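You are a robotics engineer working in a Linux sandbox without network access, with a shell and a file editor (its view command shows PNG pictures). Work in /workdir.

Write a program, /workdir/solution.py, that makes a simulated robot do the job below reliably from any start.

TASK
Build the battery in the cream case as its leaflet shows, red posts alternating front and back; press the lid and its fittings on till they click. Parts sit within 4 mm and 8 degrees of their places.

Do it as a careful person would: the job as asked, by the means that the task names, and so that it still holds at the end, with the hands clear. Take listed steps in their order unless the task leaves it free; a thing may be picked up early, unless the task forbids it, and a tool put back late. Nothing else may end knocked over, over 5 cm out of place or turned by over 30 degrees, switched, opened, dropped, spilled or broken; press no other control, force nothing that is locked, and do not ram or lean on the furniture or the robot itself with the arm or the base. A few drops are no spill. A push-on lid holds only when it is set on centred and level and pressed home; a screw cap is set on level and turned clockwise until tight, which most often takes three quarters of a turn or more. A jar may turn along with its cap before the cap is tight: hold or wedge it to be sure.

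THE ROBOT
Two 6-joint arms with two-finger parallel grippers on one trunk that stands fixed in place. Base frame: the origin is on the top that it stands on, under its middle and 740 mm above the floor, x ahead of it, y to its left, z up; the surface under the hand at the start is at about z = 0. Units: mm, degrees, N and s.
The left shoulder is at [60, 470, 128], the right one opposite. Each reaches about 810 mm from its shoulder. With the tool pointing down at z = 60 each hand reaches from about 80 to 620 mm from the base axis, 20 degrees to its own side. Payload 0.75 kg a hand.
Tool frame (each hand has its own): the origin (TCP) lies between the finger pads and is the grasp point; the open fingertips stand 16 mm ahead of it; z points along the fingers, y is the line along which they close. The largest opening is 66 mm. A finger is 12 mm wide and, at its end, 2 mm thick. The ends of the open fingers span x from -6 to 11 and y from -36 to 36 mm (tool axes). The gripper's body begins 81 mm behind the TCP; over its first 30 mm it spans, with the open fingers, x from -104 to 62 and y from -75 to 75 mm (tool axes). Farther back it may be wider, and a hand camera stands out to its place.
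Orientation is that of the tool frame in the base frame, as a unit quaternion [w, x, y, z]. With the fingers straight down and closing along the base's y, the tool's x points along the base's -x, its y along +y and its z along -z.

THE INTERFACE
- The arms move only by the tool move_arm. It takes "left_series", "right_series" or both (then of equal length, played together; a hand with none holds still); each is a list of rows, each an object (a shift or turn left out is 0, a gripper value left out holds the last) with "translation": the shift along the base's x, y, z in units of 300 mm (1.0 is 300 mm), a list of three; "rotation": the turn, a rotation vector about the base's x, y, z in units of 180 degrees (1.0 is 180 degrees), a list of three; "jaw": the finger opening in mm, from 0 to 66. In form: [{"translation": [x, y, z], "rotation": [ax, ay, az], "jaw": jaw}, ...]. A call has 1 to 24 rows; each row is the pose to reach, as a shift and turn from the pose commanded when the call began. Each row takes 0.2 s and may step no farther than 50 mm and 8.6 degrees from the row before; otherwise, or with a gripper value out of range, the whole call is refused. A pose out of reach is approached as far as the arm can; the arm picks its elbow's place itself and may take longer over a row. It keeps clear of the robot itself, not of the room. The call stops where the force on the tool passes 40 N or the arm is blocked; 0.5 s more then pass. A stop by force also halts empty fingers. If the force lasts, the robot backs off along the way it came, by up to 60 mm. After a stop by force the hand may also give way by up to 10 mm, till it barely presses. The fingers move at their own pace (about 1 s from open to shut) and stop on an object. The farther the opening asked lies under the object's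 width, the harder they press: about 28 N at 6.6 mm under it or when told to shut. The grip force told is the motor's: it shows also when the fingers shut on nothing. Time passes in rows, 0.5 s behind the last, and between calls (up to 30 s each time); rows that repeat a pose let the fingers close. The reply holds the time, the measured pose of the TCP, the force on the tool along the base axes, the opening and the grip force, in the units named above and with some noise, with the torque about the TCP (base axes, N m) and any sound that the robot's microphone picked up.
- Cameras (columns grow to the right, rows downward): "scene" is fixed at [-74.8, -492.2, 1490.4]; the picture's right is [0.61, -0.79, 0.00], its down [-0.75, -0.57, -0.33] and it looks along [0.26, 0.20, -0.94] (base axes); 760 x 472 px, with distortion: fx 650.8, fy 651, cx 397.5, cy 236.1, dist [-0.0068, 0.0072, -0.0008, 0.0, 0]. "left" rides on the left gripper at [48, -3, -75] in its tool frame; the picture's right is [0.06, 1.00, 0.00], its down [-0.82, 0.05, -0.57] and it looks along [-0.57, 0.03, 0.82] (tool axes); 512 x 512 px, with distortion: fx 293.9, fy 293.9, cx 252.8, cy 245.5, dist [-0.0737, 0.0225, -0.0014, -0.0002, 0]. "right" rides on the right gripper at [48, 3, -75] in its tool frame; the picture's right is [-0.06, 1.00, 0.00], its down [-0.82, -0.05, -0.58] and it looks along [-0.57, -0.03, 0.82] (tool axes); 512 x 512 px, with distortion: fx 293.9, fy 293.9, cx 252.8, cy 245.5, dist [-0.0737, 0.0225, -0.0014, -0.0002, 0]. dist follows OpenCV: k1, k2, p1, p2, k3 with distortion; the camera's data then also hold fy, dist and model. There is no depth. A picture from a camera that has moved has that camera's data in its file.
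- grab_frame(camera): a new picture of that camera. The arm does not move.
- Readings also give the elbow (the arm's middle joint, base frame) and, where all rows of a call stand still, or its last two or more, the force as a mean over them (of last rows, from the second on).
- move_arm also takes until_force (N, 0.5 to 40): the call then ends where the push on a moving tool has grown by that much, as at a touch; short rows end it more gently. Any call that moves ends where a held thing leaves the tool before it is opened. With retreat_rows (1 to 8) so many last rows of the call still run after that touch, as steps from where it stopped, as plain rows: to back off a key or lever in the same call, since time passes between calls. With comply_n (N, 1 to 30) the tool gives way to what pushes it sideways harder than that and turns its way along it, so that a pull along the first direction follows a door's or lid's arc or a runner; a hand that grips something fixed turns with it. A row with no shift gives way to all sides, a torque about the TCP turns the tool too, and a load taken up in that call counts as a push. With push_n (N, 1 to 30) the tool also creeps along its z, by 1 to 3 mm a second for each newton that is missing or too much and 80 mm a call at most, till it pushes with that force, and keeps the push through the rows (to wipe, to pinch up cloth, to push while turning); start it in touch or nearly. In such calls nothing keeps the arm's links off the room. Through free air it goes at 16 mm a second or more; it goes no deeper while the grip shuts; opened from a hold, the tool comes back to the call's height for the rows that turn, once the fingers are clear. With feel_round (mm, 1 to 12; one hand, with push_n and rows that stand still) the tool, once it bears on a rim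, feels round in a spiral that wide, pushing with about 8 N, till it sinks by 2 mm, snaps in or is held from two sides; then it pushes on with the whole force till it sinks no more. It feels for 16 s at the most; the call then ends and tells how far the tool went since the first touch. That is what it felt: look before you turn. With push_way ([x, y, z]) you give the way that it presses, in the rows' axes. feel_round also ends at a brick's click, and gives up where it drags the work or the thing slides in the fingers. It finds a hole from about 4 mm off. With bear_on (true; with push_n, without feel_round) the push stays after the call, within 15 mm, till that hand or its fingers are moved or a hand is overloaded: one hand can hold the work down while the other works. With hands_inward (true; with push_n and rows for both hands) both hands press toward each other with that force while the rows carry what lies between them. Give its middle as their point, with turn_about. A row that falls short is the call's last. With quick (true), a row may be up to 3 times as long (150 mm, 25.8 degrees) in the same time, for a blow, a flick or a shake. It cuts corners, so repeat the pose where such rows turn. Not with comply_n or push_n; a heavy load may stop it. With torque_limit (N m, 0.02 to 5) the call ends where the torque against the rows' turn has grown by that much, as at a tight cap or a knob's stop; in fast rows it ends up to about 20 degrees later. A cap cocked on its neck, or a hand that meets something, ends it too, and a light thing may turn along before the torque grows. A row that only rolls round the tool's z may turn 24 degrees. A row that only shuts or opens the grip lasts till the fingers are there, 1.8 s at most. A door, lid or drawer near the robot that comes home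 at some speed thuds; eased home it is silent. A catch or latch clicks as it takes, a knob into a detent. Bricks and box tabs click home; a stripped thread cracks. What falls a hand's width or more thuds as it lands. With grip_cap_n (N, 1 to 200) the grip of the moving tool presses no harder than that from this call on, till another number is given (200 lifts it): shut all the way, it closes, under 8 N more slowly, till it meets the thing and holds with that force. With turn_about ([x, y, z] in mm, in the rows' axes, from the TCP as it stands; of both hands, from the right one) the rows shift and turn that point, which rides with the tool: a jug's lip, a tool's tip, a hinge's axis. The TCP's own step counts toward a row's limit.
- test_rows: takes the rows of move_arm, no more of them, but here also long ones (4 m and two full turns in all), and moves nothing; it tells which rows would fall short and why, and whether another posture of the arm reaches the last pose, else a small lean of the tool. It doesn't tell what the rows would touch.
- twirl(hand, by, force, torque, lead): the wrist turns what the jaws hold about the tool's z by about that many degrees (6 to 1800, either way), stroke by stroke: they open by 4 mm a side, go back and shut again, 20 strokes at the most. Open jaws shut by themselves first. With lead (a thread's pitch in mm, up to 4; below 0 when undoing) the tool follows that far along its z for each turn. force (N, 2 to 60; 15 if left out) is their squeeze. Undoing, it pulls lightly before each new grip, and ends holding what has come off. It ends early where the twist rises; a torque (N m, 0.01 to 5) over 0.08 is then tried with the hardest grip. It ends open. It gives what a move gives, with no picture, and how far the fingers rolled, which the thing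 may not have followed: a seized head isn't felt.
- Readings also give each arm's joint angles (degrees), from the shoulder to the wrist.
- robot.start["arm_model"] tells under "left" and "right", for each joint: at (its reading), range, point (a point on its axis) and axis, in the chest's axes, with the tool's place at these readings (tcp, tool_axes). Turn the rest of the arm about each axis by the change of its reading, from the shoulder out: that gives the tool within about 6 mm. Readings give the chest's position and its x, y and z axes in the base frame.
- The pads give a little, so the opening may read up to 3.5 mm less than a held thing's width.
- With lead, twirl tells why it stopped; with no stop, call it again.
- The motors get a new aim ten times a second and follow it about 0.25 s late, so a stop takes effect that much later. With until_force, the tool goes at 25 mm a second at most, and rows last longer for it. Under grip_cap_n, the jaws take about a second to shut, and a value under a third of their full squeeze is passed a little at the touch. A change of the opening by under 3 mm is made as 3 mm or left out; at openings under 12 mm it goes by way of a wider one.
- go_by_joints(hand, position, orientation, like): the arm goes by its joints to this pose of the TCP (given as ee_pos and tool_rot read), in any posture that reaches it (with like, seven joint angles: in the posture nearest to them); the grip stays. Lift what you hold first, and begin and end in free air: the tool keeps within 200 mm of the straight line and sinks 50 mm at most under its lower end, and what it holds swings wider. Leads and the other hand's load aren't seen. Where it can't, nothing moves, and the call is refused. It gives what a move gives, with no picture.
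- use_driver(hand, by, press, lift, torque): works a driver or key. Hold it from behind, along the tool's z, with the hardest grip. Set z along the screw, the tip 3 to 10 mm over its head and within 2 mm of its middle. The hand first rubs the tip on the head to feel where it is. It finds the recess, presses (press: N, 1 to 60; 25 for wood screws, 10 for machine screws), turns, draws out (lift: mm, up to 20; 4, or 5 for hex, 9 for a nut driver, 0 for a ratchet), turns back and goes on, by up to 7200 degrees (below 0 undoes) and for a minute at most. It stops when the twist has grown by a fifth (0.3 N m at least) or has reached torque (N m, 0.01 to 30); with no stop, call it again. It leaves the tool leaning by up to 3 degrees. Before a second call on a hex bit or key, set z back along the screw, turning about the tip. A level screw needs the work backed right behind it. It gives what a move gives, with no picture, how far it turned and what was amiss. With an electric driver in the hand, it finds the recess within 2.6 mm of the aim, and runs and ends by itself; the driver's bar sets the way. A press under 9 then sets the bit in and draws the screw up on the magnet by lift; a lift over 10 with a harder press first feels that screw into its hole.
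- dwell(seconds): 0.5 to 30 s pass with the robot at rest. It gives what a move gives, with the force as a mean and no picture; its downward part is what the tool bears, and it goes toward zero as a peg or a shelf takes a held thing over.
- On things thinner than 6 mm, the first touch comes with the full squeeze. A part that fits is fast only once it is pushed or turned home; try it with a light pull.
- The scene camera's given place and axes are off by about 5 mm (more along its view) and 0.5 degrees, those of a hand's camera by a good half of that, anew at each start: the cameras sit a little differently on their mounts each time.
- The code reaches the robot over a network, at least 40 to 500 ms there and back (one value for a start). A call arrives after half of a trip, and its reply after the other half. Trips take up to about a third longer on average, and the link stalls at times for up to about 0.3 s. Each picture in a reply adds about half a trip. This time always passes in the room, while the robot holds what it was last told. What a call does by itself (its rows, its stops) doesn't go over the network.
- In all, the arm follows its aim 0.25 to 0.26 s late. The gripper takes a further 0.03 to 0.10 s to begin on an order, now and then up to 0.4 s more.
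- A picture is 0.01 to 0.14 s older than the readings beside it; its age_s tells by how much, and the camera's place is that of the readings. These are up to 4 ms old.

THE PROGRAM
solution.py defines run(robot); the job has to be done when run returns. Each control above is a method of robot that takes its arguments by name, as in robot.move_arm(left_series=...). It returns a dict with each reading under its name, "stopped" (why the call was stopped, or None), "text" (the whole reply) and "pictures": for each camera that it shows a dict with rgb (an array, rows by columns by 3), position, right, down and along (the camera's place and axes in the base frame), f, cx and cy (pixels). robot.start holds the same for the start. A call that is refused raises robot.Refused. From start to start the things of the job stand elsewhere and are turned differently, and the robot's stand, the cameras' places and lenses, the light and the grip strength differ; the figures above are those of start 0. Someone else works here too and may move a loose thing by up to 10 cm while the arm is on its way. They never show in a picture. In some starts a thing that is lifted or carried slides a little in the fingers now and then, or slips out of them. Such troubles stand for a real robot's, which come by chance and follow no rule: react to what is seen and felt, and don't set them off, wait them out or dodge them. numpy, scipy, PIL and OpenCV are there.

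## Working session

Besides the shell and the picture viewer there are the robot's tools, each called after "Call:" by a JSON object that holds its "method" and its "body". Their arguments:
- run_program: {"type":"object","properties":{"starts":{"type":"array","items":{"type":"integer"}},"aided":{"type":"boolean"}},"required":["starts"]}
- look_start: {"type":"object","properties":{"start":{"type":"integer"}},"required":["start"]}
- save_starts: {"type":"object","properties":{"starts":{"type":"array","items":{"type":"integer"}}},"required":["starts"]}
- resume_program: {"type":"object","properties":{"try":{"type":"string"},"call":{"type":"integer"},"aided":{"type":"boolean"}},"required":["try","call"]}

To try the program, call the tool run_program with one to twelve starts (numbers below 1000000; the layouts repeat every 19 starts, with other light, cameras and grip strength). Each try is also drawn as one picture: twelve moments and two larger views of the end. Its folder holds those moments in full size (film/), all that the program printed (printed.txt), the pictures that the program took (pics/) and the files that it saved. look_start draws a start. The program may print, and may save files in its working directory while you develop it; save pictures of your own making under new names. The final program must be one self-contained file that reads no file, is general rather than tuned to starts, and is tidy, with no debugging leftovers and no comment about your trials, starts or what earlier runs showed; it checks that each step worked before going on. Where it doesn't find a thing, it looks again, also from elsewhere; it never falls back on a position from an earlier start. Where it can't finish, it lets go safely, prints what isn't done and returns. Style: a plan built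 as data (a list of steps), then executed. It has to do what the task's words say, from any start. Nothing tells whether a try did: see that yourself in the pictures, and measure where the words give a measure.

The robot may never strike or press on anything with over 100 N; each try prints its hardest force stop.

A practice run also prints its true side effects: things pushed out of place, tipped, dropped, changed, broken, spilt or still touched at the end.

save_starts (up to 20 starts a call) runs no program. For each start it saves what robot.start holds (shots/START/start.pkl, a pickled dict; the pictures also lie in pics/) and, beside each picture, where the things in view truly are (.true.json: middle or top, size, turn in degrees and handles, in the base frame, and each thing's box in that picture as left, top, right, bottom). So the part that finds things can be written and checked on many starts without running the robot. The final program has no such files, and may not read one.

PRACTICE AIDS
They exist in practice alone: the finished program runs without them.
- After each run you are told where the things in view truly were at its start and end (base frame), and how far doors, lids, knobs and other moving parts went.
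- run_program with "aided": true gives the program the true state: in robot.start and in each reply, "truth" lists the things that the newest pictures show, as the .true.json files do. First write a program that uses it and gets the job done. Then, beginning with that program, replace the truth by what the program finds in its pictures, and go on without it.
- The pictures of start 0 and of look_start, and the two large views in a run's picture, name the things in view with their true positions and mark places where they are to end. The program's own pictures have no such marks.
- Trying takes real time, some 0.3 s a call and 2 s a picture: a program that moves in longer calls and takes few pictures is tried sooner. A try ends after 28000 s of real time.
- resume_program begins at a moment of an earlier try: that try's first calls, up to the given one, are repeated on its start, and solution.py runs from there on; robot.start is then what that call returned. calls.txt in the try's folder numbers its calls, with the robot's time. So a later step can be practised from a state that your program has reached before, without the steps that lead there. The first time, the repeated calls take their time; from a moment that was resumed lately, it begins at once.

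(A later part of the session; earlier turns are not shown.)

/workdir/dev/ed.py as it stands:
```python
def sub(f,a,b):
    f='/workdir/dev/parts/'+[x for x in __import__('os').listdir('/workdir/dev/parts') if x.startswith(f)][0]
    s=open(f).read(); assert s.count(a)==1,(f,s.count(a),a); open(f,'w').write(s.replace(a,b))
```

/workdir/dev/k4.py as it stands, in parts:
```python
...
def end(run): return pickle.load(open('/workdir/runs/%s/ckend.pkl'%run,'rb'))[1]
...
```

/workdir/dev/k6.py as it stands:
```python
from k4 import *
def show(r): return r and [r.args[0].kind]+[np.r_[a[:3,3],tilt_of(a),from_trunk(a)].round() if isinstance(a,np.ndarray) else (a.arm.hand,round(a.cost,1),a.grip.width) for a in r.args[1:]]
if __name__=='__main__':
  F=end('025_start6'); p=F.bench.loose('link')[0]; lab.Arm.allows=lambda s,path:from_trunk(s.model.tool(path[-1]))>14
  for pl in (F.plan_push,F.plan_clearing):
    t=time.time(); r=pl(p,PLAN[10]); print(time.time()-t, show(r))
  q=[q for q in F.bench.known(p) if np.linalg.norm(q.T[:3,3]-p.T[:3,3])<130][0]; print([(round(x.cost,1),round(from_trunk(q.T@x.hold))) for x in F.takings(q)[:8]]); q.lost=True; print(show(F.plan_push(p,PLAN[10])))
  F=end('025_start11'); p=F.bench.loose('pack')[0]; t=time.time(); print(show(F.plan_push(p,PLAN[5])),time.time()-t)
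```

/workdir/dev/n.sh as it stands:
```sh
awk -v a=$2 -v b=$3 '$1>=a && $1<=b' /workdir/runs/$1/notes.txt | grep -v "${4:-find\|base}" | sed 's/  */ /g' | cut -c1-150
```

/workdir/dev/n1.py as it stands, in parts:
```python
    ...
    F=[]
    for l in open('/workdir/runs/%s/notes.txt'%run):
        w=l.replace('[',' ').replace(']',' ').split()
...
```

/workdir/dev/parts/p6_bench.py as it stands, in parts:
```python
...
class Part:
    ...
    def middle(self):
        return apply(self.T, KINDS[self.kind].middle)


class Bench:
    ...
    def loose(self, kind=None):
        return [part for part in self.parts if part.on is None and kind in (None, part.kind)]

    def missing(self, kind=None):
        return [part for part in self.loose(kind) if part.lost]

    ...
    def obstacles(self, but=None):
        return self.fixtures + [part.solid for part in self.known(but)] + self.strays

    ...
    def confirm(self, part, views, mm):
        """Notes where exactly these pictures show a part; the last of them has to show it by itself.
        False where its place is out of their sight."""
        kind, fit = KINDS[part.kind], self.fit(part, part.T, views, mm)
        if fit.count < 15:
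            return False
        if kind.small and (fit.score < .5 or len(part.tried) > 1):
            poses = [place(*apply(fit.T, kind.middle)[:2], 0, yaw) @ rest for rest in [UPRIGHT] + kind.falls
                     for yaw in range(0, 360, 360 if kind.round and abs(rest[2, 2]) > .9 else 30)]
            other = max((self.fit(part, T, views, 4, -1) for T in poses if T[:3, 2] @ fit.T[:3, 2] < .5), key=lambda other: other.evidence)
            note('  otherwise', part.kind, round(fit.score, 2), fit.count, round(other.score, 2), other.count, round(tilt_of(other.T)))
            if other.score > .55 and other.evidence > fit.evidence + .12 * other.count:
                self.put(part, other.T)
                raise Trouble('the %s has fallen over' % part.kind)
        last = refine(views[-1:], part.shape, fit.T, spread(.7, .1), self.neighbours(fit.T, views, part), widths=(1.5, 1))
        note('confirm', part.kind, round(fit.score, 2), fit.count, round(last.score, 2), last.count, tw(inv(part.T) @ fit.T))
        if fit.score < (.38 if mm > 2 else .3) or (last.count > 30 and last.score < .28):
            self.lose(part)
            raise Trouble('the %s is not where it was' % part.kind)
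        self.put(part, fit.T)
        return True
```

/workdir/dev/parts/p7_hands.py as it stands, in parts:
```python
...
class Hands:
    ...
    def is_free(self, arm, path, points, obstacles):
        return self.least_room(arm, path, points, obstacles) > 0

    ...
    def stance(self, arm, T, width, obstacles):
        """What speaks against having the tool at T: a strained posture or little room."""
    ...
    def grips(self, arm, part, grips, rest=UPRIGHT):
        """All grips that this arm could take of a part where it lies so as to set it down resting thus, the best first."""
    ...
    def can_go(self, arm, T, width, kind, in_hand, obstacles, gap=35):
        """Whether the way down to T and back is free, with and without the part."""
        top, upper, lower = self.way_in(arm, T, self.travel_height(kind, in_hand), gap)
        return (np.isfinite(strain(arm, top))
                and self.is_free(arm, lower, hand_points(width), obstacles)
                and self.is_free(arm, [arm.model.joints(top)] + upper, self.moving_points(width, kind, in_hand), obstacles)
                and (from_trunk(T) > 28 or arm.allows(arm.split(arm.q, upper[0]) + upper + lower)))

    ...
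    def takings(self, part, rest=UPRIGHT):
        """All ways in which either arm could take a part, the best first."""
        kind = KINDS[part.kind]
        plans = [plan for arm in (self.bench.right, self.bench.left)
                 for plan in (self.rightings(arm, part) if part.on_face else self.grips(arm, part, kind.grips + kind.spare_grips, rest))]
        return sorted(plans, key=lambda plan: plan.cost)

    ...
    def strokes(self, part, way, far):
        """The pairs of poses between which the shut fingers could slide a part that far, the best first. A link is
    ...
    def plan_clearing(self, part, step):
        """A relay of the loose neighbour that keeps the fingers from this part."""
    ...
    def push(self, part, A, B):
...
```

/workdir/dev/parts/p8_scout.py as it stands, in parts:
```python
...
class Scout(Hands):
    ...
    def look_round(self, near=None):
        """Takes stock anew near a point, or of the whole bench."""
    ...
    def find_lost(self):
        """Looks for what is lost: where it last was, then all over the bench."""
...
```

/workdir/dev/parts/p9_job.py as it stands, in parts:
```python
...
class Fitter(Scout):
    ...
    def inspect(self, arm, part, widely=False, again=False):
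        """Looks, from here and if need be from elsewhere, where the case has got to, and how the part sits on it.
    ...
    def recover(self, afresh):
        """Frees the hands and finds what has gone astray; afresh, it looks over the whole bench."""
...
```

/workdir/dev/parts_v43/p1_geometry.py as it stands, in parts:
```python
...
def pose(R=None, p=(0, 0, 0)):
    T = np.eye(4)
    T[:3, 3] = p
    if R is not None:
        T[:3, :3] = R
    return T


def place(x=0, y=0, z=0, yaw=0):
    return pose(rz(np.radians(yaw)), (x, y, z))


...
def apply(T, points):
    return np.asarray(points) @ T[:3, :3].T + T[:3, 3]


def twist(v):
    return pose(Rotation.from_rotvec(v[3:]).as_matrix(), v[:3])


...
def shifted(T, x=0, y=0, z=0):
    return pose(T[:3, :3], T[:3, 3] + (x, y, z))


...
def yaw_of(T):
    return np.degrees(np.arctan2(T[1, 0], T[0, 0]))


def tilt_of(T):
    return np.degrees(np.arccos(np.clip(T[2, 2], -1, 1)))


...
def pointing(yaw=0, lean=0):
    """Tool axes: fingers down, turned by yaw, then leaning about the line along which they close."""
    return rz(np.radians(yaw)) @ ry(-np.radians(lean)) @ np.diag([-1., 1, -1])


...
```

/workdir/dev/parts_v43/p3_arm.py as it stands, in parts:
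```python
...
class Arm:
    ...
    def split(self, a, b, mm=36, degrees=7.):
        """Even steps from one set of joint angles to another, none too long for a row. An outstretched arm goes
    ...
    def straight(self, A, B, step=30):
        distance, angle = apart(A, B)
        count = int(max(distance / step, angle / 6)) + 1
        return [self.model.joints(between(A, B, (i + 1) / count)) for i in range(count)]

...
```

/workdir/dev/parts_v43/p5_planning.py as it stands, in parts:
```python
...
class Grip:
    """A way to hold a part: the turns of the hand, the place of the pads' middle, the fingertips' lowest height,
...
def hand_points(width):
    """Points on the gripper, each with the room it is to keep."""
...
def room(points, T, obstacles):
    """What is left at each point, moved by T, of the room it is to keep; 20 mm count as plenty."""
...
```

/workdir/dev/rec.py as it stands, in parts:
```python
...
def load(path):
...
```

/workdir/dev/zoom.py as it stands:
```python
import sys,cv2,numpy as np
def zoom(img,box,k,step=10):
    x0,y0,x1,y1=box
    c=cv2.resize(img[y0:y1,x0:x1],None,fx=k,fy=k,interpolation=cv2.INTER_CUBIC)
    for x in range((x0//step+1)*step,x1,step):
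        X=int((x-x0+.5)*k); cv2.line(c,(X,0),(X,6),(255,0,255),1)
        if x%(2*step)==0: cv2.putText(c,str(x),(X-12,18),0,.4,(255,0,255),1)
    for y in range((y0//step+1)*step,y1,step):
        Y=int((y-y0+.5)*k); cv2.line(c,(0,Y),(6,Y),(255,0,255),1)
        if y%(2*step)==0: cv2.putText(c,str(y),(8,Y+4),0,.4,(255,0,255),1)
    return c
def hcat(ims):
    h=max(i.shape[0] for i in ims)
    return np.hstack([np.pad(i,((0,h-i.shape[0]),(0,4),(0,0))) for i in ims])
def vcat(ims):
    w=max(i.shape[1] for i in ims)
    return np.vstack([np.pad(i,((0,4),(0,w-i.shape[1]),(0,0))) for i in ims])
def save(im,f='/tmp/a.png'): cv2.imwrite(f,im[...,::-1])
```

View /tmp/a.png

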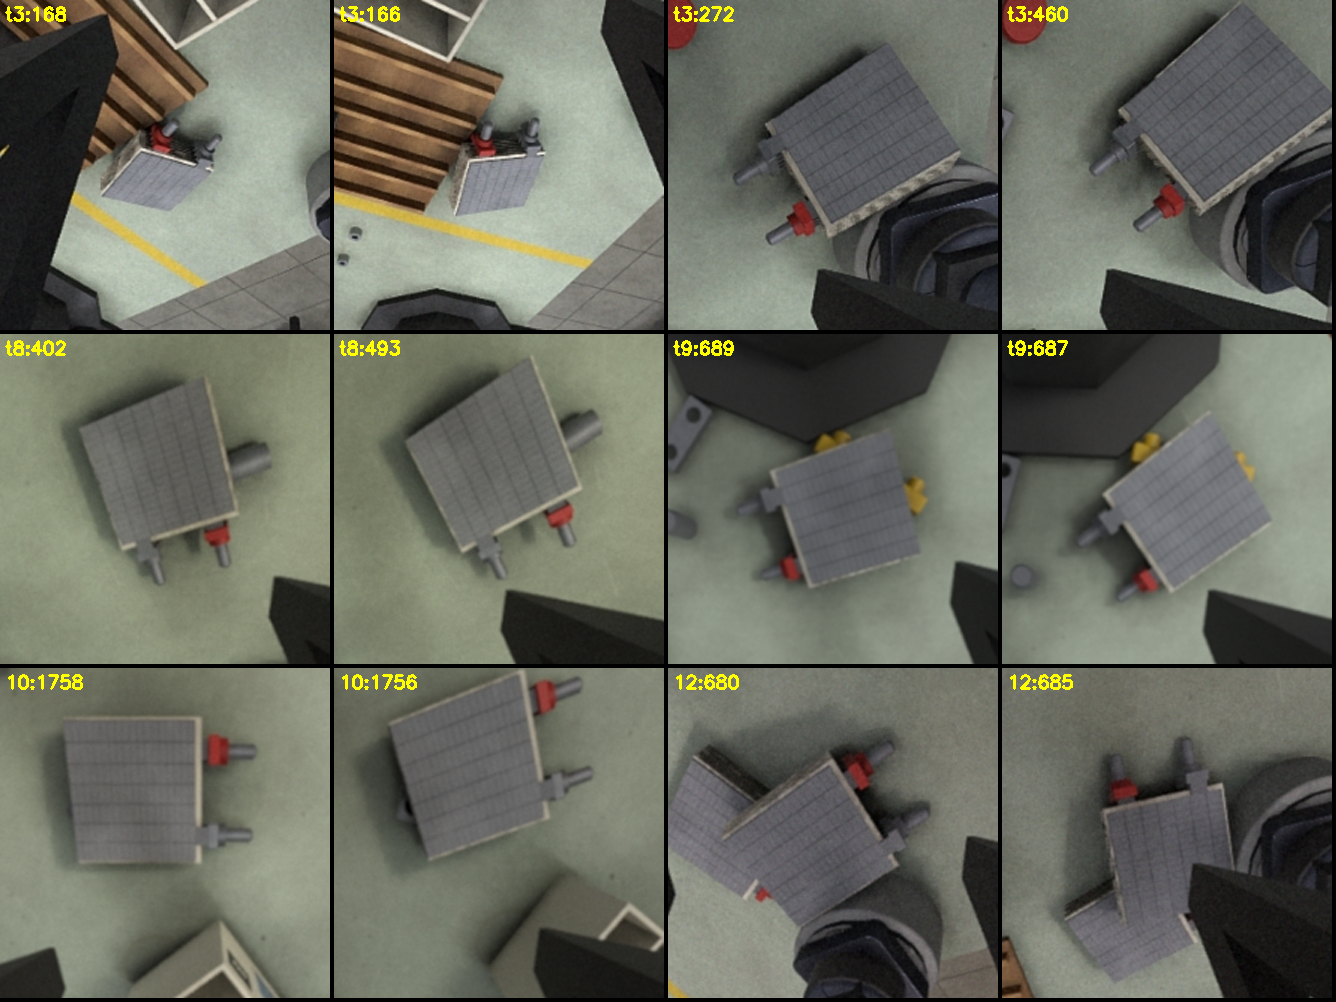

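```bash
cd /workdir/dev; cat > n2.py <<'E'
from k6 import *
for run in sys.argv[1:]:
    F=end(run); print(run)
    for p in F.bench.loose('pack'): p.lost=False
    for p in F.bench.loose('pack'):
        print(' ',p.middle.round(),round(tilt_of(p.T)),'head',apply(p.T,(0,0,100)).round(),'tried',len(p.tried),'takings',len(F.takings(p)),'towgrips',[len(F.grips(a,p,TOWING,p.T)) for a in (F.bench.right,F.bench.left)])
        for pl in (F.plan_relay,F.plan_tow,F.plan_push):
            t=time.time(); r=pl(p,PLAN[4]); print('    ',pl.__name__,bool(r),round(time.time()-t))
E
python3 n2.py 044_start5 044_start9; N=2 python3 n1.py 044_start5 695 824 59 -96 12 044_start5 695 824 154 -122 37 044_start5 695 824 345 28 23 044_start3 921 936 57 -67 32 | cut -c1-200; ./n.sh 044_start5 640 696 "find\|base"; ./n.sh 044_start3 921 937
```

```text
044_start5
  [ 66. -97.  13.] 90 head [ 39. -57.  13.] tried 2 takings 0 towgrips [0, 0]
     plan_relay False 0
     plan_tow False 0
     plan_push False 1
  [ 161. -123.   37.] 90 head [ 115. -140.   37.] tried 4 takings 0 towgrips [0, 0]
     plan_relay False 0
     plan_tow False 0
     plan_push False 0
044_start9
  [ 107. -314.   22.] 99 head [ 155. -319.   14.] tried 2 takings 0 towgrips [4, 0]
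     plan_relay False 0
     plan_tow False 2
     plan_push False 0
044_start5 views [298, 339, 349, 351, 354, 377, 384, 403, 434, 474, 478]
   []
044_start5 views [264, 265, 276, 279, 288, 300, 306, 310, 310, 317, 319, 327]
   [('824', 'pack', 0.43, 0.65, [161, -122, 37], 90), ('824', 'pack', 0.17, 0.33, [147, -132, 46], 0)]
044_start5 views [274, 284, 292, 295, 302, 317, 320, 329, 335, 338, 342, 345]
   [('824', 'pack', 0.6, 0.46, [352, 20, 22], 91), ('718', 'pack', 0.55, 0.45, [353, 23, 20], 91), ('824', 'pack', 0.49, 0.43, [356, 24, 16], 92), ('718', 'pack', 0.64, 0.42, [352, 29, 21], 86)]
044_start3 views []
   []
 642 1004 inspect 0.69 64 [-0.34 0.46 -0.03 -0.31 -0.21 -0.41]
 642 1004 STEP 4 pack in cell 4 cpu 177
 642 1004 relay pack [ 393.51 52.17 34.04 115.71 55.19 -110.09] left 58 180 [ 136. 8. 0. -0. -0. -150.]
 646 1013 confirm pack 0.58 51 0.58 51 [-1.22 3.36 0.14 2.77 1.3 0.68]
 648 1016 confirm pack 0.65 208 0.62 165 [-4.21 -1.79 2.53 -1.19 3.02 -1.48]
 657 1025 confirm pack 0.53 328 0.53 164 [-0.26 1.07 0.28 0.68 0.37 0.21]
 660 1035 TROUBLE pack in cell 4 the pack slipped out of the fingers
 662 1038 anchor jump [ 3.05 3.7 5.64 -1.05 -0.08 0.72] 1037.6
 681 1062 relay pack [ 403.12 23.18 22.84 -120.48 -11.85 124.47] left 58 160 [232. -24. 0. 0. 0. 60.]
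 686 1097 confirm pack 0.66 141 0.65 141 [-0.99 -2.04 -0.15 -1.23 2.49 -7.49]
 688 1100 confirm pack 0.58 242 0.54 101 [-0.65 -0.03 0.22 -0.07 0.15 0.07]
 693 1105 confirm pack 0.59 190 0.64 89 [-0.53 -0.36 0.04 -0.17 0.47 0.21]
 695 1108 TROUBLE pack in cell 4 the fingers shut to 61 mm on the pack
 921 1530 inspect 0.69 66 [-0.12 0.19 0.15 -0.11 -0.17 0.18]
 921 1530 STEP 3 pack in cell 2 cpu 451
 921 1530 relay pack [135.12 168.31 21.38 68.18 -75.28 91.06] left 58 180 [168. -8. 0. 0. 0. 120.]
 925 1540 confirm pack 0.57 162 0.57 162 [ 0.91 0.3 0.8 1.07 -1.14 -0.49]
 927 1543 confirm pack 0.52 268 0.54 107 [-0.64 0.85 0.2 0.01 0.04 0.02]
 934 1550 confirm pack 0.44 200 0.29 93 [-0.2 0.04 0.34 -0.17 -0.28 -0.32]
 936 1554 TROUBLE pack in cell 2 the fingers shut to 62 mm on the pack
```

View /tmp/a.png

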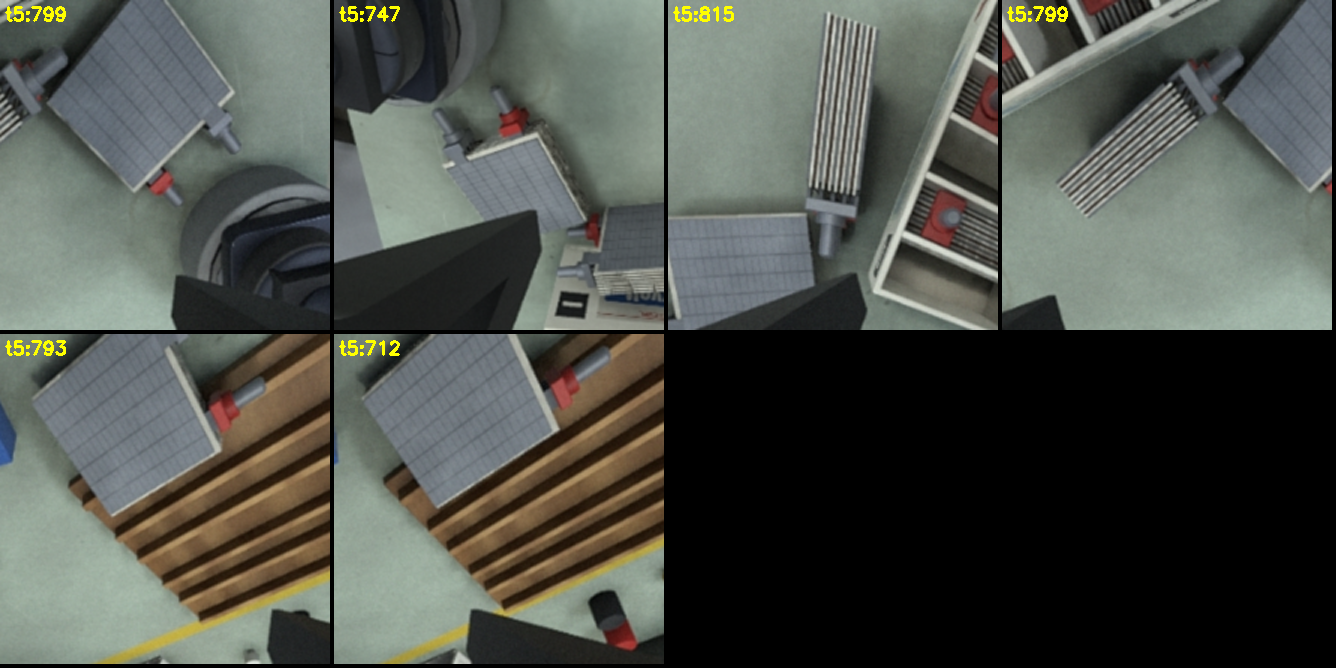

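```bash
cd /workdir/dev; cat > e113.py <<'E'
from ed import sub
import re,glob
f=glob.glob('parts/p7*')[0]; s=open(f).read()
a=s.index('    def strokes('); b=s.index('    def plan_clearing(')
s=s[:a]+'''    def strokes(self, arm, part, way, far):
        """The pairs of poses between which the shut fingers could slide a part that far, the best first. A link is
        drawn by a corner of the fingertips in its leading hole; other parts are pushed from behind."""
        hand, others, found, by_hole = hand_points(0), self.bench.obstacles(part), [], part.kind == 'link' and tilt_of(part.T) < 20
        hole = apply(part.T, (np.copysign(14, part.T[:3, 0] @ (way + (.1, 0, 0))), 0, 8))
        x, y, z = part.middle
        for yaw, lean, roll in itertools.product(range(0, 360, 15), (-35, -22, 0, 22, 35), range(-30, 31, 15)):
            R = pointing(yaw_of(part.T) + yaw, lean) @ rx(np.radians(roll))
            if by_hole:
                A = pose(R, hole - R @ (TIPS - (3 * np.sign(R[2, 0]), 0, 0)))
            else:
                A = pose(R, (x, y, max(3, (z - 9) * part.on_face) + abs(R[2, :2]) @ (5.75, 2)) - R @ TIPS)
                while (gap := room(hand, A, [part.solid]).min()) < 2:
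                    A = shifted(A, *(gap - 4) * way)
            B, cost = shifted(A, *way * (far + 5)), self.stance(arm, A, 0, others) + 9 * (by_hole and not lean)
            if np.isfinite(cost):
                found.append((cost + self.stance(arm, B, 0, others) + (abs(lean) + abs(roll)) / 30, A, B))
        return [(A, B) for cost, A, B in sorted(found, key=lambda item: item[0]) if np.isfinite(cost)]

    def plan_push(self, part, step):
        """A stroke of the shut fingers that slides a part out of a corner without setting it rolling."""
        arms, origin, others, options = (self.bench.right, self.bench.left), part.T, self.bench.obstacles(part), []
        body = np.c_[KINDS[step.kind].points, np.full(len(KINDS[step.kind].points), 1.5)]
        least = room(body, shifted(origin, z=5), others).clip(None, 0) - .1
        axes = origin[:3, 2 * (KINDS[part.kind].round and tilt_of(origin) > 45):3].T
        for way in (side * np.r_[axis[:2], 0] / np.hypot(*axis[:2]) for axis in axes if abs(axis[2]) < .6 for side in (-1, 1)):
            for far in (30, 45, 60, 85, 110):
                if any((room(body, shifted(origin, *way * mm + (0, 0, 5)), others) < least).any() for mm in range(12, far + 8, 5)):
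                    break
                part.T = shifted(origin, *way * far)
                after = [plan.cost for plan in self.takings(part)]
                after += [20 + plan.cost for arm in arms for plan in self.grips(arm, part, TOWING * bool(part.on_face), part.T)]
                options += [(cost + far / 30, way, far) for cost in after[:1] if part.middle[0] > 20 and part.middle[1] < self.bench.tape]
                part.T = origin
        for (_, way, far), arm in itertools.product(sorted(options, key=lambda item: item[0]), arms):
            for A, B in self.strokes(arm, part, way, far)[:10]:
                if self.is_free(arm, arm.straight(A, B, 10), hand_points(0), others) and all(self.can_go(arm, T, 0, None, None, others) for T in (A, B)):
                    return functools.partial(self.push, arm, part, A, B)
        return None

'''+s[b:]
open(f,'w').write(s)
sub('p7','''    def push(self, part, A, B):
        arm = self.bench.right
''','''    def push(self, arm, part, A, B):
''')
sub('p7','< width < grip.width + 2.5:','< width < grip.width + 2.5 + 3 * plan.rights:')
sub('p5','''[Grip((0, 180), (0, 0, 60), 49, 23, 22, 50, slides=(-24, 0, 24), rest=place(yaw=90)), Grip((0, 180), (0, 0, 85), 78, 58, 8)],''',
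'''[*(Grip((0, 180), (0, 0, 60), 49, 23, extra, 50, slides=(-24, 0, 24), rest=place(yaw=90)) for extra in (22, 9)),
                  Grip((0, 180), (0, 0, 85), 78, 58, 8)],''')
sub('p8','''    def find_lost(self):
        """Looks for what is lost: where it last was, then all over the bench."""
        for part in self.bench.missing():
            if part.lost and part.T is not None:
                self.look_round(part.T[:3, 3])
        for _ in range(2):
            if self.bench.missing():
                self.look_round()
''','''    def find_lost(self, wanted=KINDS):
        """Looks for what is lost: where it last was, then all over the bench. A small part may lie under
        another; it is not sought till it is wanted."""
        def sought():
            return [part for part in self.bench.missing() if part.kind in wanted or not KINDS[part.kind].small]
        for part in sought():
            if part.lost and part.T is not None:
                self.look_round(part.T[:3, 3])
        for _ in range(2):
            if sought():
                self.look_round()
''')
sub('p9','''    def recover(self, afresh):''','''    def recover(self, step, afresh):''')
sub('p9','''            self.look_round()
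        self.find_lost()
''','''            self.look_round()
        self.find_lost([step.kind])
''')
sub('p9','self.recover(isinstance','self.recover(step, isinstance')
sub('p9','''        self.find_lost()
        return self.inspect(''','''        self.find_lost(())
        return self.inspect(''')
E
python3 e113.py; python3 n2.py 044_start5 044_start9
```

```text
044_start5
  [ 66. -97.  13.] 90 head [ 39. -57.  13.] tried 2 takings 0 towgrips [0, 0]
     plan_relay False 0
     plan_tow False 0
     plan_push True 10
  [ 161. -123.   37.] 90 head [ 115. -140.   37.] tried 4 takings 0 towgrips [0, 0]
     plan_relay False 0
     plan_tow False 0
     plan_push False 5
044_start9
  [ 107. -314.   22.] 99 head [ 155. -319.   14.] tried 2 takings 0 towgrips [4, 0]
     plan_relay False 0
     plan_tow False 2
     plan_push True 3
```

```bash
cd /workdir/dev; cat > n3.py <<'E'
"""n3.py RUN kind a b: notes of the relays with the true tilt beside them"""
from lab import *
run,kind,a,b=sys.argv[1],sys.argv[2],int(sys.argv[3]),int(sys.argv[4]); L=load('/workdir/runs/%s/log.pkl'%run); off=int(os.environ.get('OFF',0))
key=kind.split()
for l in open('/workdir/runs/%s/notes.txt'%run):
    w=l.replace('[',' ').replace(']',' ').split()
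    if len(w)>2 and w[0].isdigit() and a<=int(w[0])<=b and w[2] in ('relay','direct','push','TROUBLE','otherwise','DROP'):
        tr=[(*map(int,t['centre']),t['tilt']) for t in L[int(w[0])-off][2].get('truth') or [] if all(k in t['name'] for k in key) and t['centre'][1]<100]
        s=' '.join(w[2:])
        if w[2] in('relay','direct','push'):
            i=3+len(key)*(w[2]!='direct'); t=np.array(w[i:i+6],float); T=twist(np.r_[t[:3],np.radians(t[3:])]); s='%s %s tilt %d | %s'%(w[2],apply(T,KINDS[kind].middle).round(),tilt_of(T),' '.join(w[i+6:i+9]))
        print(w[0],s[-70:],tr)
E
python3 n3.py 043_start66 "red cap" 1140 1400;python3 n3.py 043_start66 "black cap" 2112 2240; python3 n3.py 043_start62 "red cap" 1010 1241; python3 n3.py 043_start67 "red cap" 1100 1130;  python3 n3.py 043_start69 "red cap" 1150 1310; python3 n3.py 043_start77 "red cap" 1490 1510; python3 n3.py 043_start71 "red cap" 1430 1620;python3 n3.py 043_start64 "black cap" 1400 1660
```

```text
1149 DROP red cap 122 []
1152 TROUBLE red cap the red cap slipped out of the fingers []
1241 relay [261.  11.  12.] tilt 0 | left 24 150 []
1247 otherwise red cap 0.49 86 0.56 121 178 []
1251 otherwise red cap 0.59 74 0.51 95 88 []
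1263 otherwise red cap 0.89 19 0.72 35 180 []
1263 direct [137.  42.  12.] tilt 0 | 0.1 180 []
1267 otherwise red cap 0.5 74 0.52 102 180 []
1269 otherwise red cap 0.35 146 0.39 202 179 []
1273 otherwise red cap 0.22 72 0.29 70 89 []
1273 TROUBLE red cap the red cap is not where it was []
1291 direct [136.  40.  12.] tilt 0 | 0.1 180 []
1294 otherwise red cap 0.8 74 0.57 102 180 []
1296 otherwise red cap 0.62 146 0.47 203 179 []
1305 otherwise red cap 0.54 72 0.34 63 91 []
1385 TROUBLE red cap the red cap does not go in []
1394 otherwise red cap 0.82 74 0.59 102 180 []
1394 direct [135.  39.  13.] tilt 0 | 0.1 180 []
1397 otherwise red cap 0.77 74 0.55 102 180 []
1399 otherwise red cap 0.72 147 0.48 203 180 []
2122 otherwise red cap 0.79 75 0.62 103 179 []
2122 direct [ 391. -386.   11.] tilt 0 | 0.0 180 []
2132 DROP black cap 72 []
2135 TROUBLE black cap the black cap slipped out of the fingers []
2149 direct [ 481. -399.   11.] tilt 0 | 0.0 180 []
2152 otherwise black cap 0.79 53 0.57 81 180 []
2154 otherwise black cap 0.68 123 0.54 179 180 []
2157 otherwise black cap 0.53 70 0.38 98 178 []
2235 TROUBLE black cap the black cap does not go in []
1020 DROP red cap 73 []
1023 TROUBLE red cap the red cap slipped out of the fingers []
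1050 TROUBLE red cap no red cap can be gripped where it lies []
1130 TROUBLE red cap no red cap can be gripped where it lies []
1237 direct [ 184. -221.   11.] tilt 0 | 4.9 140 []
1241 otherwise red cap 0.57 50 0.62 78 179 []
1241 TROUBLE red cap the red cap has fallen over []
1241 TROUBLE red cap no red cap can be gripped where it lies []
1241 TROUBLE GAVE UP red cap no red cap can be gripped where it lies []
1241 direct [ 482. -418.   11.] tilt 0 | 0.0 180 []
1109 DROP red cap 96 []
1112 TROUBLE red cap the red cap slipped out of the fingers []
1124 TROUBLE red cap no red cap can be gripped where it lies []
1154 DROP red cap 90 []
1157 TROUBLE red cap the red cap slipped out of the fingers []
1183 direct [ 105. -337.   11.] tilt 0 | 2.3 150 []
1186 otherwise red cap 0.66 74 0.64 102 178 []
1188 otherwise red cap 0.62 110 0.48 145 180 []
1194 otherwise red cap 0.55 36 0.42 64 180 []
1257 TROUBLE red cap the red cap does not sit home []
1257 direct [236. -16. 129.] tilt 0 | 0.4 170 []
1260 otherwise red cap 0.45 56 0 0 90 []
1262 otherwise red cap 0.41 97 0 0 90 []
1267 otherwise red cap 0.46 57 0 0 90 []
1309 TROUBLE red cap the red cap does not sit home []
1309 direct [238. -21. 130.] tilt 0 | 0.3 170 []
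1493 DROP red cap 102 []
1496 TROUBLE red cap the red cap slipped out of the fingers []
1506 TROUBLE red cap no red cap can be gripped where it lies []
1435 DROP red cap 71 []
1438 TROUBLE red cap the red cap slipped out of the fingers []
1448 direct [ 484. -566.   12.] tilt 0 | 2.4 150 []
1451 otherwise red cap 0.67 36 0.55 64 180 []
1453 otherwise red cap 0.64 72 0.53 128 180 []
1460 otherwise red cap 0.35 36 0.32 64 180 []
1544 TROUBLE red cap the red cap does not go in []
1553 otherwise red cap 0.75 36 0.61 64 180 []
1553 direct [ 483. -566.   15.] tilt 0 | 2.8 150 []
1556 otherwise red cap 0.64 36 0.57 64 180 []
1558 otherwise red cap 0.75 72 0.46 128 180 []
1565 otherwise red cap 0.82 36 0.34 64 180 []
1618 TROUBLE red cap the red cap does not sit home []
1618 direct [246. -36. 130.] tilt 0 | 0.1 180 []
1408 DROP black cap 60 []
1411 TROUBLE black cap the black cap slipped out of the fingers []
1426 direct [ 343. -518.   12.] tilt 89 | 4.3 140 []
1432 otherwise black cap 0.87 72 0.69 100 91 []
1440 otherwise black cap 0.7 50 0.49 77 93 []
1540 TROUBLE black cap the black cap does not go in []
1549 otherwise black cap 0.49 51 0.52 78 179 []
1549 direct [ 164. -139.   13.] tilt 0 | 0.3 170 []
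1552 otherwise black cap 0.49 51 0.47 78 178 []
1554 otherwise black cap 0.36 102 0.35 154 178 []
1559 otherwise black cap 0.36 69 0.35 97 178 []
1656 TROUBLE black cap the black cap does not go in []
```

```bash
cd /workdir; ls; ls dev | head -100; wc -l dev/parts/*; df -h /workdir | tail -1
```

```text
dev
final.py
pics
runs
shots
solution.py
start0
__pycache__
arm.py
build.py
crop.py
dims.py
e1.py
e100.py
e101.py
e102.py
e103.py
e104.py
e110.py
e111.py
e112.py
e113.py
e2.py
e3.py
e4.py
e5.py
e81.py
e82.py
e83.py
e84.py
e85.py
e86.py
e87.py
e88.py
e9.py
e90.py
e91.py
e92.py
e93.py
e94.py
ed.py
exp1.py
exp2.py
exp3.py
f1.py
f2.py
f3.py
f4.py
f5.py
f6.py
g1.py
g2.pkl
g2.py
g3.py
g4.py
g5.pkl
g5.py
g6.py
g7.py
g8.py
g9.py
geo.py
gt.py
h1.py
h10.py
h11.py
h12.py
h13.py
h14.py
h15.py
h16.py
h17.py
h2.py
h3.py
h4.py
h5.py
h6.py
h7.py
h8.py
h9.py
i1.py
i2.py
j1.py
j2.py
j3.py
j4.py
j5.py
k1.py
k2.py
k3.py
k4.py
k5.py
k6.py
k7.py
kin.py
lab.py
lint.py
m1.py
m2.py
m3.py
m4.py
m5.py
m6.py
m7.py
m8.py
m9.py
mc.py
   205 dev/parts/p1_geometry.py
   278 dev/parts/p2_vision.py
   214 dev/parts/p3_arm.py
    96 dev/parts/p4_shapes.py
   156 dev/parts/p5_planning.py
   202 dev/parts/p6_bench.py
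   221 dev/parts/p6a_find.py
   493 dev/parts/p7_hands.py
   223 dev/parts/p8_scout.py
   280 dev/parts/p9_job.py
  2368 total
/dev/vda        252G   23G   59G  28% /
```

```bash
cd /workdir/dev; cat parts/p4_shapes.py parts/p5_planning.py
```

```text
# ---------------------------------------------------------------- the battery's parts
# Each frame has its origin under the part's middle. The case's x runs from + to -; its label faces -y.

CELL_X = (np.arange(6) - 2.5) * 28
POST_Y = 22


def case_shape():
    shape = Shape()
    shape.box(-85.3, 85.3, -40.8, 40.8, 0, 92)
    shape.frame(-85.3, 85.3, -40.8, 40.8, 92, 4, BRIGHT)
    shape.frame(-85.3, 85.3, -40.8, 40.8, 0, 8)
    for x in (-85.3, 85.3):
        for y in (-40.8, 40.8):
            shape.line((x, y, 0), (x, y, 92), (x, y, 0), 8)
    for x in CELL_X:
        shape.frame(x - 12.55, x + 12.55, -38.1, 38.1, 92, 4.5, -BRIGHT)
    return shape


def pack_shape():
    """The red post is at -y."""
    shape = Shape()
    shape.box(-11.5, 11.5, -36, 36, 0, 70)
    shape.box(-10.1, 10.1, -37, 37, 0, 73)
    shape.frame(-11.5, 11.5, -36, 36, 0, 3.5)
    for side in (-1, 1):
        for x in (-11.5, 11.5):
            shape.line((x, 36 * side, 0), (x, 36 * side, 70), (x, 36 * side, 0), 6)
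        y = side * POST_Y
        shape.box(-11, 11, y - 6, y + 6, 70, 78)
        shape.box(-11.5, 11.5, y - 7, y + 7, 77.8, 82.8)
        shape.frame(-11.5, 11.5, y - 7, y + 7, 82.8, 2.7)
        if side < 0:
            shape.frame(-11.5, 11.5, y - 7, y + 7, 77.8, 2.7, RED)
        shape.cylinder(0, y, 6.8, 82.8, 87.8)
        shape.ring(0, y, 87.8, 6.8, 14)
        shape.cylinder(0, y, 4, 87.8, 102.5, 14)
    return shape


def link_shape():
    shape = Shape()
    shape.box(-23, 23, -8.5, 8.5, 0, 10, 2.5)
    for x in (-14, 14):
        shape.ring(x, 0, 10, 5, 22)
    return shape


def pillar_shape():
    shape = Shape()
    shape.cylinder(0, 0, 7.7, 0, 19, 24, top=False, foot=True)
    shape.cylinder(0, 0, 7.4, 19, 38, 24)
    shape.cylinder(0, 0, 5.7, 38, 40)
    shape.ring(0, 0, 40, 5.7, 14)
    shape.ring(0, 0, 0, 5, 18, -BRIGHT)
    return shape


def lid_shape():
    """The red ring is at -x; both rings are at -y."""
    shape = Shape(BLUE)
    shape.box(-89, 89, -44.5, 44.5, 0, 26.9, 5)
    shape.box(-84, 84, -4, 22, 26.9, 39, 5, foot=False)
    shape.cylinder(14, -26, 9, 26.9, 37, 18)
    shape.ring(14, -26, 37, 5.5, 16, -BRIGHT)
    for x in CELL_X:
        shape.ring(x, 9, 39, 5.8, 16, -BRIGHT)
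    shape.ring(-70, -POST_Y, 27.2, 13.4, 24, RED)
    shape.ring(-70, -POST_Y, 27.2, 9.6, 20, -RED)
    shape.ring(70, -POST_Y, 27.2, 13.4, 24, -BLUE)
    return shape


def eye_shape():
    shape = Shape((-.55, .58, -.6))
    shape.cylinder(0, 0, 4.7, 0, 8, 14, top=False, foot=True)
    shape.cylinder(0, 0, 8.3, 8, 17, 30, foot=True)
    return shape


def strip_shape():
    shape = Shape((.4, .25, -.88), 1.3)
    shape.box(-39, 39, -9, 9, 8, 20, 2.5)
    for x in (-28, 0, 28):
        shape.cylinder(x, 0, 5, 0, 8, 16, top=False, foot=True)
    return shape


def cap_shape(tint, radius):
    shape = Shape(tint, .8)
    shape.cylinder(0, 0, radius, 0, 23, 36, foot=True)
    shape.ring(0, 0, 0, 8.6, 28)
    return shape


# ---------------------------------------------------------------- grips and the room they need

UPRIGHT = np.eye(4)
PADS, TIPS = np.array([2.7, 0, 11]), np.array([2.7, 0, 16])


class Grip:
    """A way to hold a part: the turns of the hand, the place of the pads' middle, the fingertips' lowest height,
    the width held and how much wider the fingers open for it. The hand may lean along the part, roll across
    it and slide along it. All this is given for the part as it rests."""

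    def __init__(self, yaws, pads, tips, width, extra, lean=40, rolls=(0,), slides=(0,), rest=UPRIGHT):
        self.width, self.opening, self.holds = width, min(width + extra, 66), []
        for lean, roll, slide, yaw in itertools.product(range(-lean, lean + 1, 10), rolls, slides, yaws):
            R = pointing(yaw, lean) @ rx(np.radians(roll))
            reach = (pads[2] - tips - abs(R[2, :2]) @ (5.75, self.opening / 2 + 2)) / -R[2, 2]
            if reach > 2:
                cost = (lean / 20) ** 2 + abs(roll) / 7 + abs(slide) / 15
                self.holds.append((inv(rest) @ pose(R, np.add(pads, (slide, 0, 0)) - R @ (2.7, 0, 16 - reach)), cost))


class Kind:
    """A sort of part: its shape and colours, the turns that leave it alike, how it is held, a red mark that
    tells its ends apart, the poses other than standing in which it may come to rest (a small part is stood up by
    way of the first), and the moves that leave it looking much alike."""

    def __init__(self, shape, colours, turns, grips, spare_grips=(), load=0., mark=None, falls=(), twins=()):
        self.shape, self.colours, self.turns, self.mark, self.load = shape, colours, turns, mark, load
        self.grips, self.spare_grips, self.falls, self.twins = list(grips), list(spare_grips), list(falls), list(twins)
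        self.points = shape.edge_points(np.array([0, 0, 1e3]))[::4, :3]
        self.middle = np.array([0, 0, self.points[:, 2].max() / 2])
        self.span = np.linalg.norm(self.points, axis=1).max()
        self.round, self.small = len(turns) > 2, self.span < 50


def lying(axis, degrees, height, middle):
    """A part turned over, with a point of its upright axis at a height above the table."""
    R = axis(np.radians(degrees))
    return pose(R, (0, 0, height) - R @ (0, 0, middle))


def round_kind(shape, colours, width, height, pads, tips):
    turns, side, flip = range(0, 360, 30), lying(ry, 90, width / 2, height / 2), lying(rx, 180, height, 0)
    spare = [*(Grip(turns, (0, 0, z), z - 7, width, 9, 50) for z in {pads, min(pads, 16)}),
             Grip((0, 180), (pads - height / 2, 0, width / 2), 1.8, width, 13, 50, slides=(0, .4 * height - .8 * pads), rest=side)]
    return Kind(shape, colours, turns, [Grip(turns, (0, 0, pads), tips, width, 13)], spare, falls=[side, flip], twins=[flip])


def towing_grip(sides, yaws, leans, width, extra):
    """A grip from the side round a pack's posts, or round one of them."""
    grip = Grip((), (), 0, width, extra)
    for side, yaw, lean, way in itertools.product(sides, yaws, leans, (-1, 1)):
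        R, z = pointing(yaw, way * lean), 97 if side else np.interp(lean, (75, 120), (87, 99))
        grip.holds.append((pose(R, (0, side * POST_Y, z) - R @ PADS), abs(side) + abs(R[1, 2]) + ((lean - 80) / 30) ** 2))
    return grip


TOWING = [towing_grip((0,), (0, 180), range(45, 121, 15), 58, 8), towing_grip((-1, 1), range(0, 360, 20), (55, 75, 92), 8, 16)]
METAL = ('lead', 'dark')
ON_EDGE = lying(rx, 90, 8.5, 5)
STRIP_FALLS = [lying(ry, 90, 39, 10), lying(rx, 90, 9, 10), lying(rx, -90, 9, 10), lying(rx, 180, 10, 10)]
KINDS = {
    'case': Kind(case_shape(), METAL + ('cream', 'blue', 'red'), (0,), [], twins=[place(x) for x in (-28, 28, -56, 56)]),
    'lid': Kind(lid_shape(), ('blue', 'dark', 'red'), (0,), [Grip((0, 180), (-4, 9, 34.5), 29.5, 26, 12, 20)],
                load=.4, mark=(-70, -POST_Y - 11.5, 27)),
    'pack': Kind(pack_shape(), METAL + ('red', 'cream'), (0,), [Grip((0, 180), (0, 0, 85), 79.5, 58, 8, 20)],
                 [*(Grip((0, 180), (0, 0, 60), 49, 23, extra, 50, slides=(-24, 0, 24), rest=place(yaw=90)) for extra in (22, 9)),
                  Grip((0, 180), (0, 0, 85), 78, 58, 8)],
                 load=1., mark=(0, -POST_Y, 81),
                 falls=[lying(axis, side * tilt, height, 52) for side in (-1, 1)
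                        for axis, tilt, height in ((ry, 90, 13), (ry, 79, 24), (ry, 58, 38), (ry, 30, 51), (rx, 90, 37))]),
    'strip': Kind(strip_shape(), ('yellow',), (0, 180), [Grip((0, 180), (0, 0, 16.3), 11.5, 18, 13)],
                  [Grip((0, 180), (0, 0, 15), 9, 18, 9, slides=(-25, 0, 25)),
                   Grip((0, 180), (0, 0, 14), 2.5, 21, 9, 20, (-28, 28), (-25, 0, 25)),
                   *(Grip((0, 180), (-28, 0, 9), 2, width, 13, 50, rest=rest) for width, rest in zip((20, 20, 18), STRIP_FALLS[1:]))],
                  falls=STRIP_FALLS),
    'link': Kind(link_shape(), METAL, (0, 180), [Grip((0, 180), (0, 0, 7), 2.5, 17, 13)],
                 [Grip((90, 270), (0, 0, 7), 2.5, 46, 11), Grip((0, 180), (0, 0, 7.5), 2.5, 17, 8, slides=(-14, 0, 14)),
                  Grip((0, 180), (0, 0, 9), 2, 18, 8, 20, (-14, 14), (-14, 0, 14)), Grip((0, 180), (0, 0, 10), 5, 10, 13, 20, rest=ON_EDGE),
                  Grip((90, 270), (0, -3.5, 8.5), 2.3, 46, 11, 50, rest=ON_EDGE)],
                 falls=[ON_EDGE], twins=[ON_EDGE]),
    'pillar': round_kind(pillar_shape(), METAL, 15, 40, 29, 21),
    'eye': round_kind(eye_shape(), ('green',), 16.6, 20, 13, 9),
    'red cap': round_kind(cap_shape((.35, -.67, -.65), 11.8), ('red',), 24, 23, 16, 9),
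    'black cap': round_kind(cap_shape(-BRIGHT, 12), METAL, 24, 23, 16, 9),
}

# The gripper's rail, motor, cameras and wrist as boxes in the tool's frame.
HAND_BODY = [((-18, -75, -100), (20, 75, -70)), ((-35, -40, -105), (35, 40, -90)), ((42, -9, -95), (62, 9, -73)),
             ((-112, -25, -140), (-60, 25, -93)), ((-40, -30, -215), (25, 30, -105))]


@functools.lru_cache(64)
def hand_points(width):
    """Points on the gripper, each with the room it is to keep."""
    points = []
    for z in (16, 11, 6, 0, -8, -17, -27, -38, -50, -62):
        x0, x1, y0, y1 = (np.interp(-z, -np.array(FINGER)[:, 0], column) for column in np.array(FINGER)[:, 1:].T)
        points += [(x, side * (width / 2 + y), z, np.interp(-z, (-16, 20), (1, 3)))
                   for side in (-1, 1) for x in np.linspace(x0, x1, 3 if z > -20 else 4) for y in (y0, y1)]
    for low, high in HAND_BODY:
        axes = [np.linspace(a, b, int((b - a) / 22) + 2) for a, b in zip(low, high)]
        grid = np.stack(np.meshgrid(*axes), -1).reshape(-1, 3)
        points += [(*p, 7) for p in grid[((grid == low) | (grid == high)).any(1)]]
    return np.array(points)


OPEN_HAND = hand_points(66)
RAIL = np.array([(x, y, z) for x in (-18, 20) for y in range(-75, 76, 15) for z in (-100, -70)])


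def from_trunk(T):
    """How far the fingers and their rail keep from where the robot surely would not let them go, round its
    shoulders and its mast and from 32 mm above the table on. Up to 24 mm from there it may refuse too."""
    fingers = [(2.7, y, 16 - max(32 - apply(T, TIPS)[2], 0)) for y in (-18, 18)]
    points = apply(T, np.vstack([RAIL, fingers]))[:, :2]
    return min(np.hypot(*(points - (x, y)).T).min() - radius for x, y, radius in ((60, -470, 103), (60, 470, 103), (0, 0, 62)))


def room(points, T, obstacles):
    """What is left at each point, moved by T, of the room it is to keep; 20 mm count as plenty."""
    world = apply(T, points[:, :3])
    low, high = world.min(0) - 30, world.max(0) + 30
    left = np.full(len(points), 20.)
    for shape, where, span in obstacles:
        if (where[:3, 3] > low - span).all() and (where[:3, 3] < high + span).all():
            near = np.linalg.norm(world - where[:3, 3], axis=1) < span + 30
            if near.any():
                left[near] = np.minimum(left[near], shape.distance(apply(inv(where), world[near])) - points[near, 3])
    return left


def strain(arm, T):
    """0 for an easy posture, growing toward the ends of the joints' ranges, and infinite beyond them."""
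    q = arm.model.joints(T)
    spare = np.degrees(np.minimum(q - LOWEST, HIGHEST - q))
    if spare.min() < 0 or arm.elbow_room(q) < 5 or apart(arm.model.tool(q), T)[0] > 1:
        return np.inf
    return ((1 - spare / (10, 10, 25, 10, 15, 12)).clip(0) ** 2).sum() * 3


def tipped(T, tilt=0., lift=14.):
    """The pose of a fallen pack once it has been tipped up over its lower edge to that tilt, and lifted."""
    side = np.sign(T[2, 0])
    R, edge = rz(np.arctan2(-T[0, 1], T[1, 1])) @ ry(-side * np.radians(tilt)), (-11.5 * side, 0, 0)
    return pose(R, apply(T, edge) - R @ edge + (0, 0, lift - 36 * abs(T[2, 1])))


def backed(T, gap):
    """The pose drawn back from what it grips: as nearly straight up as the fingers' faces and the trunk allow."""
    up = (0, 0, 1) - T[2, 1] * T[:3, 1]
    way = max((way / way[2] for way in (up, up - T[:3, 2], up - 4 * T[:3, 2]) if way is up or way[2] > .5 * np.linalg.norm(way)),
              key=lambda way: min(from_trunk(shifted(T, *35 * way)), 24))
    return shifted(T, *gap * way)
```

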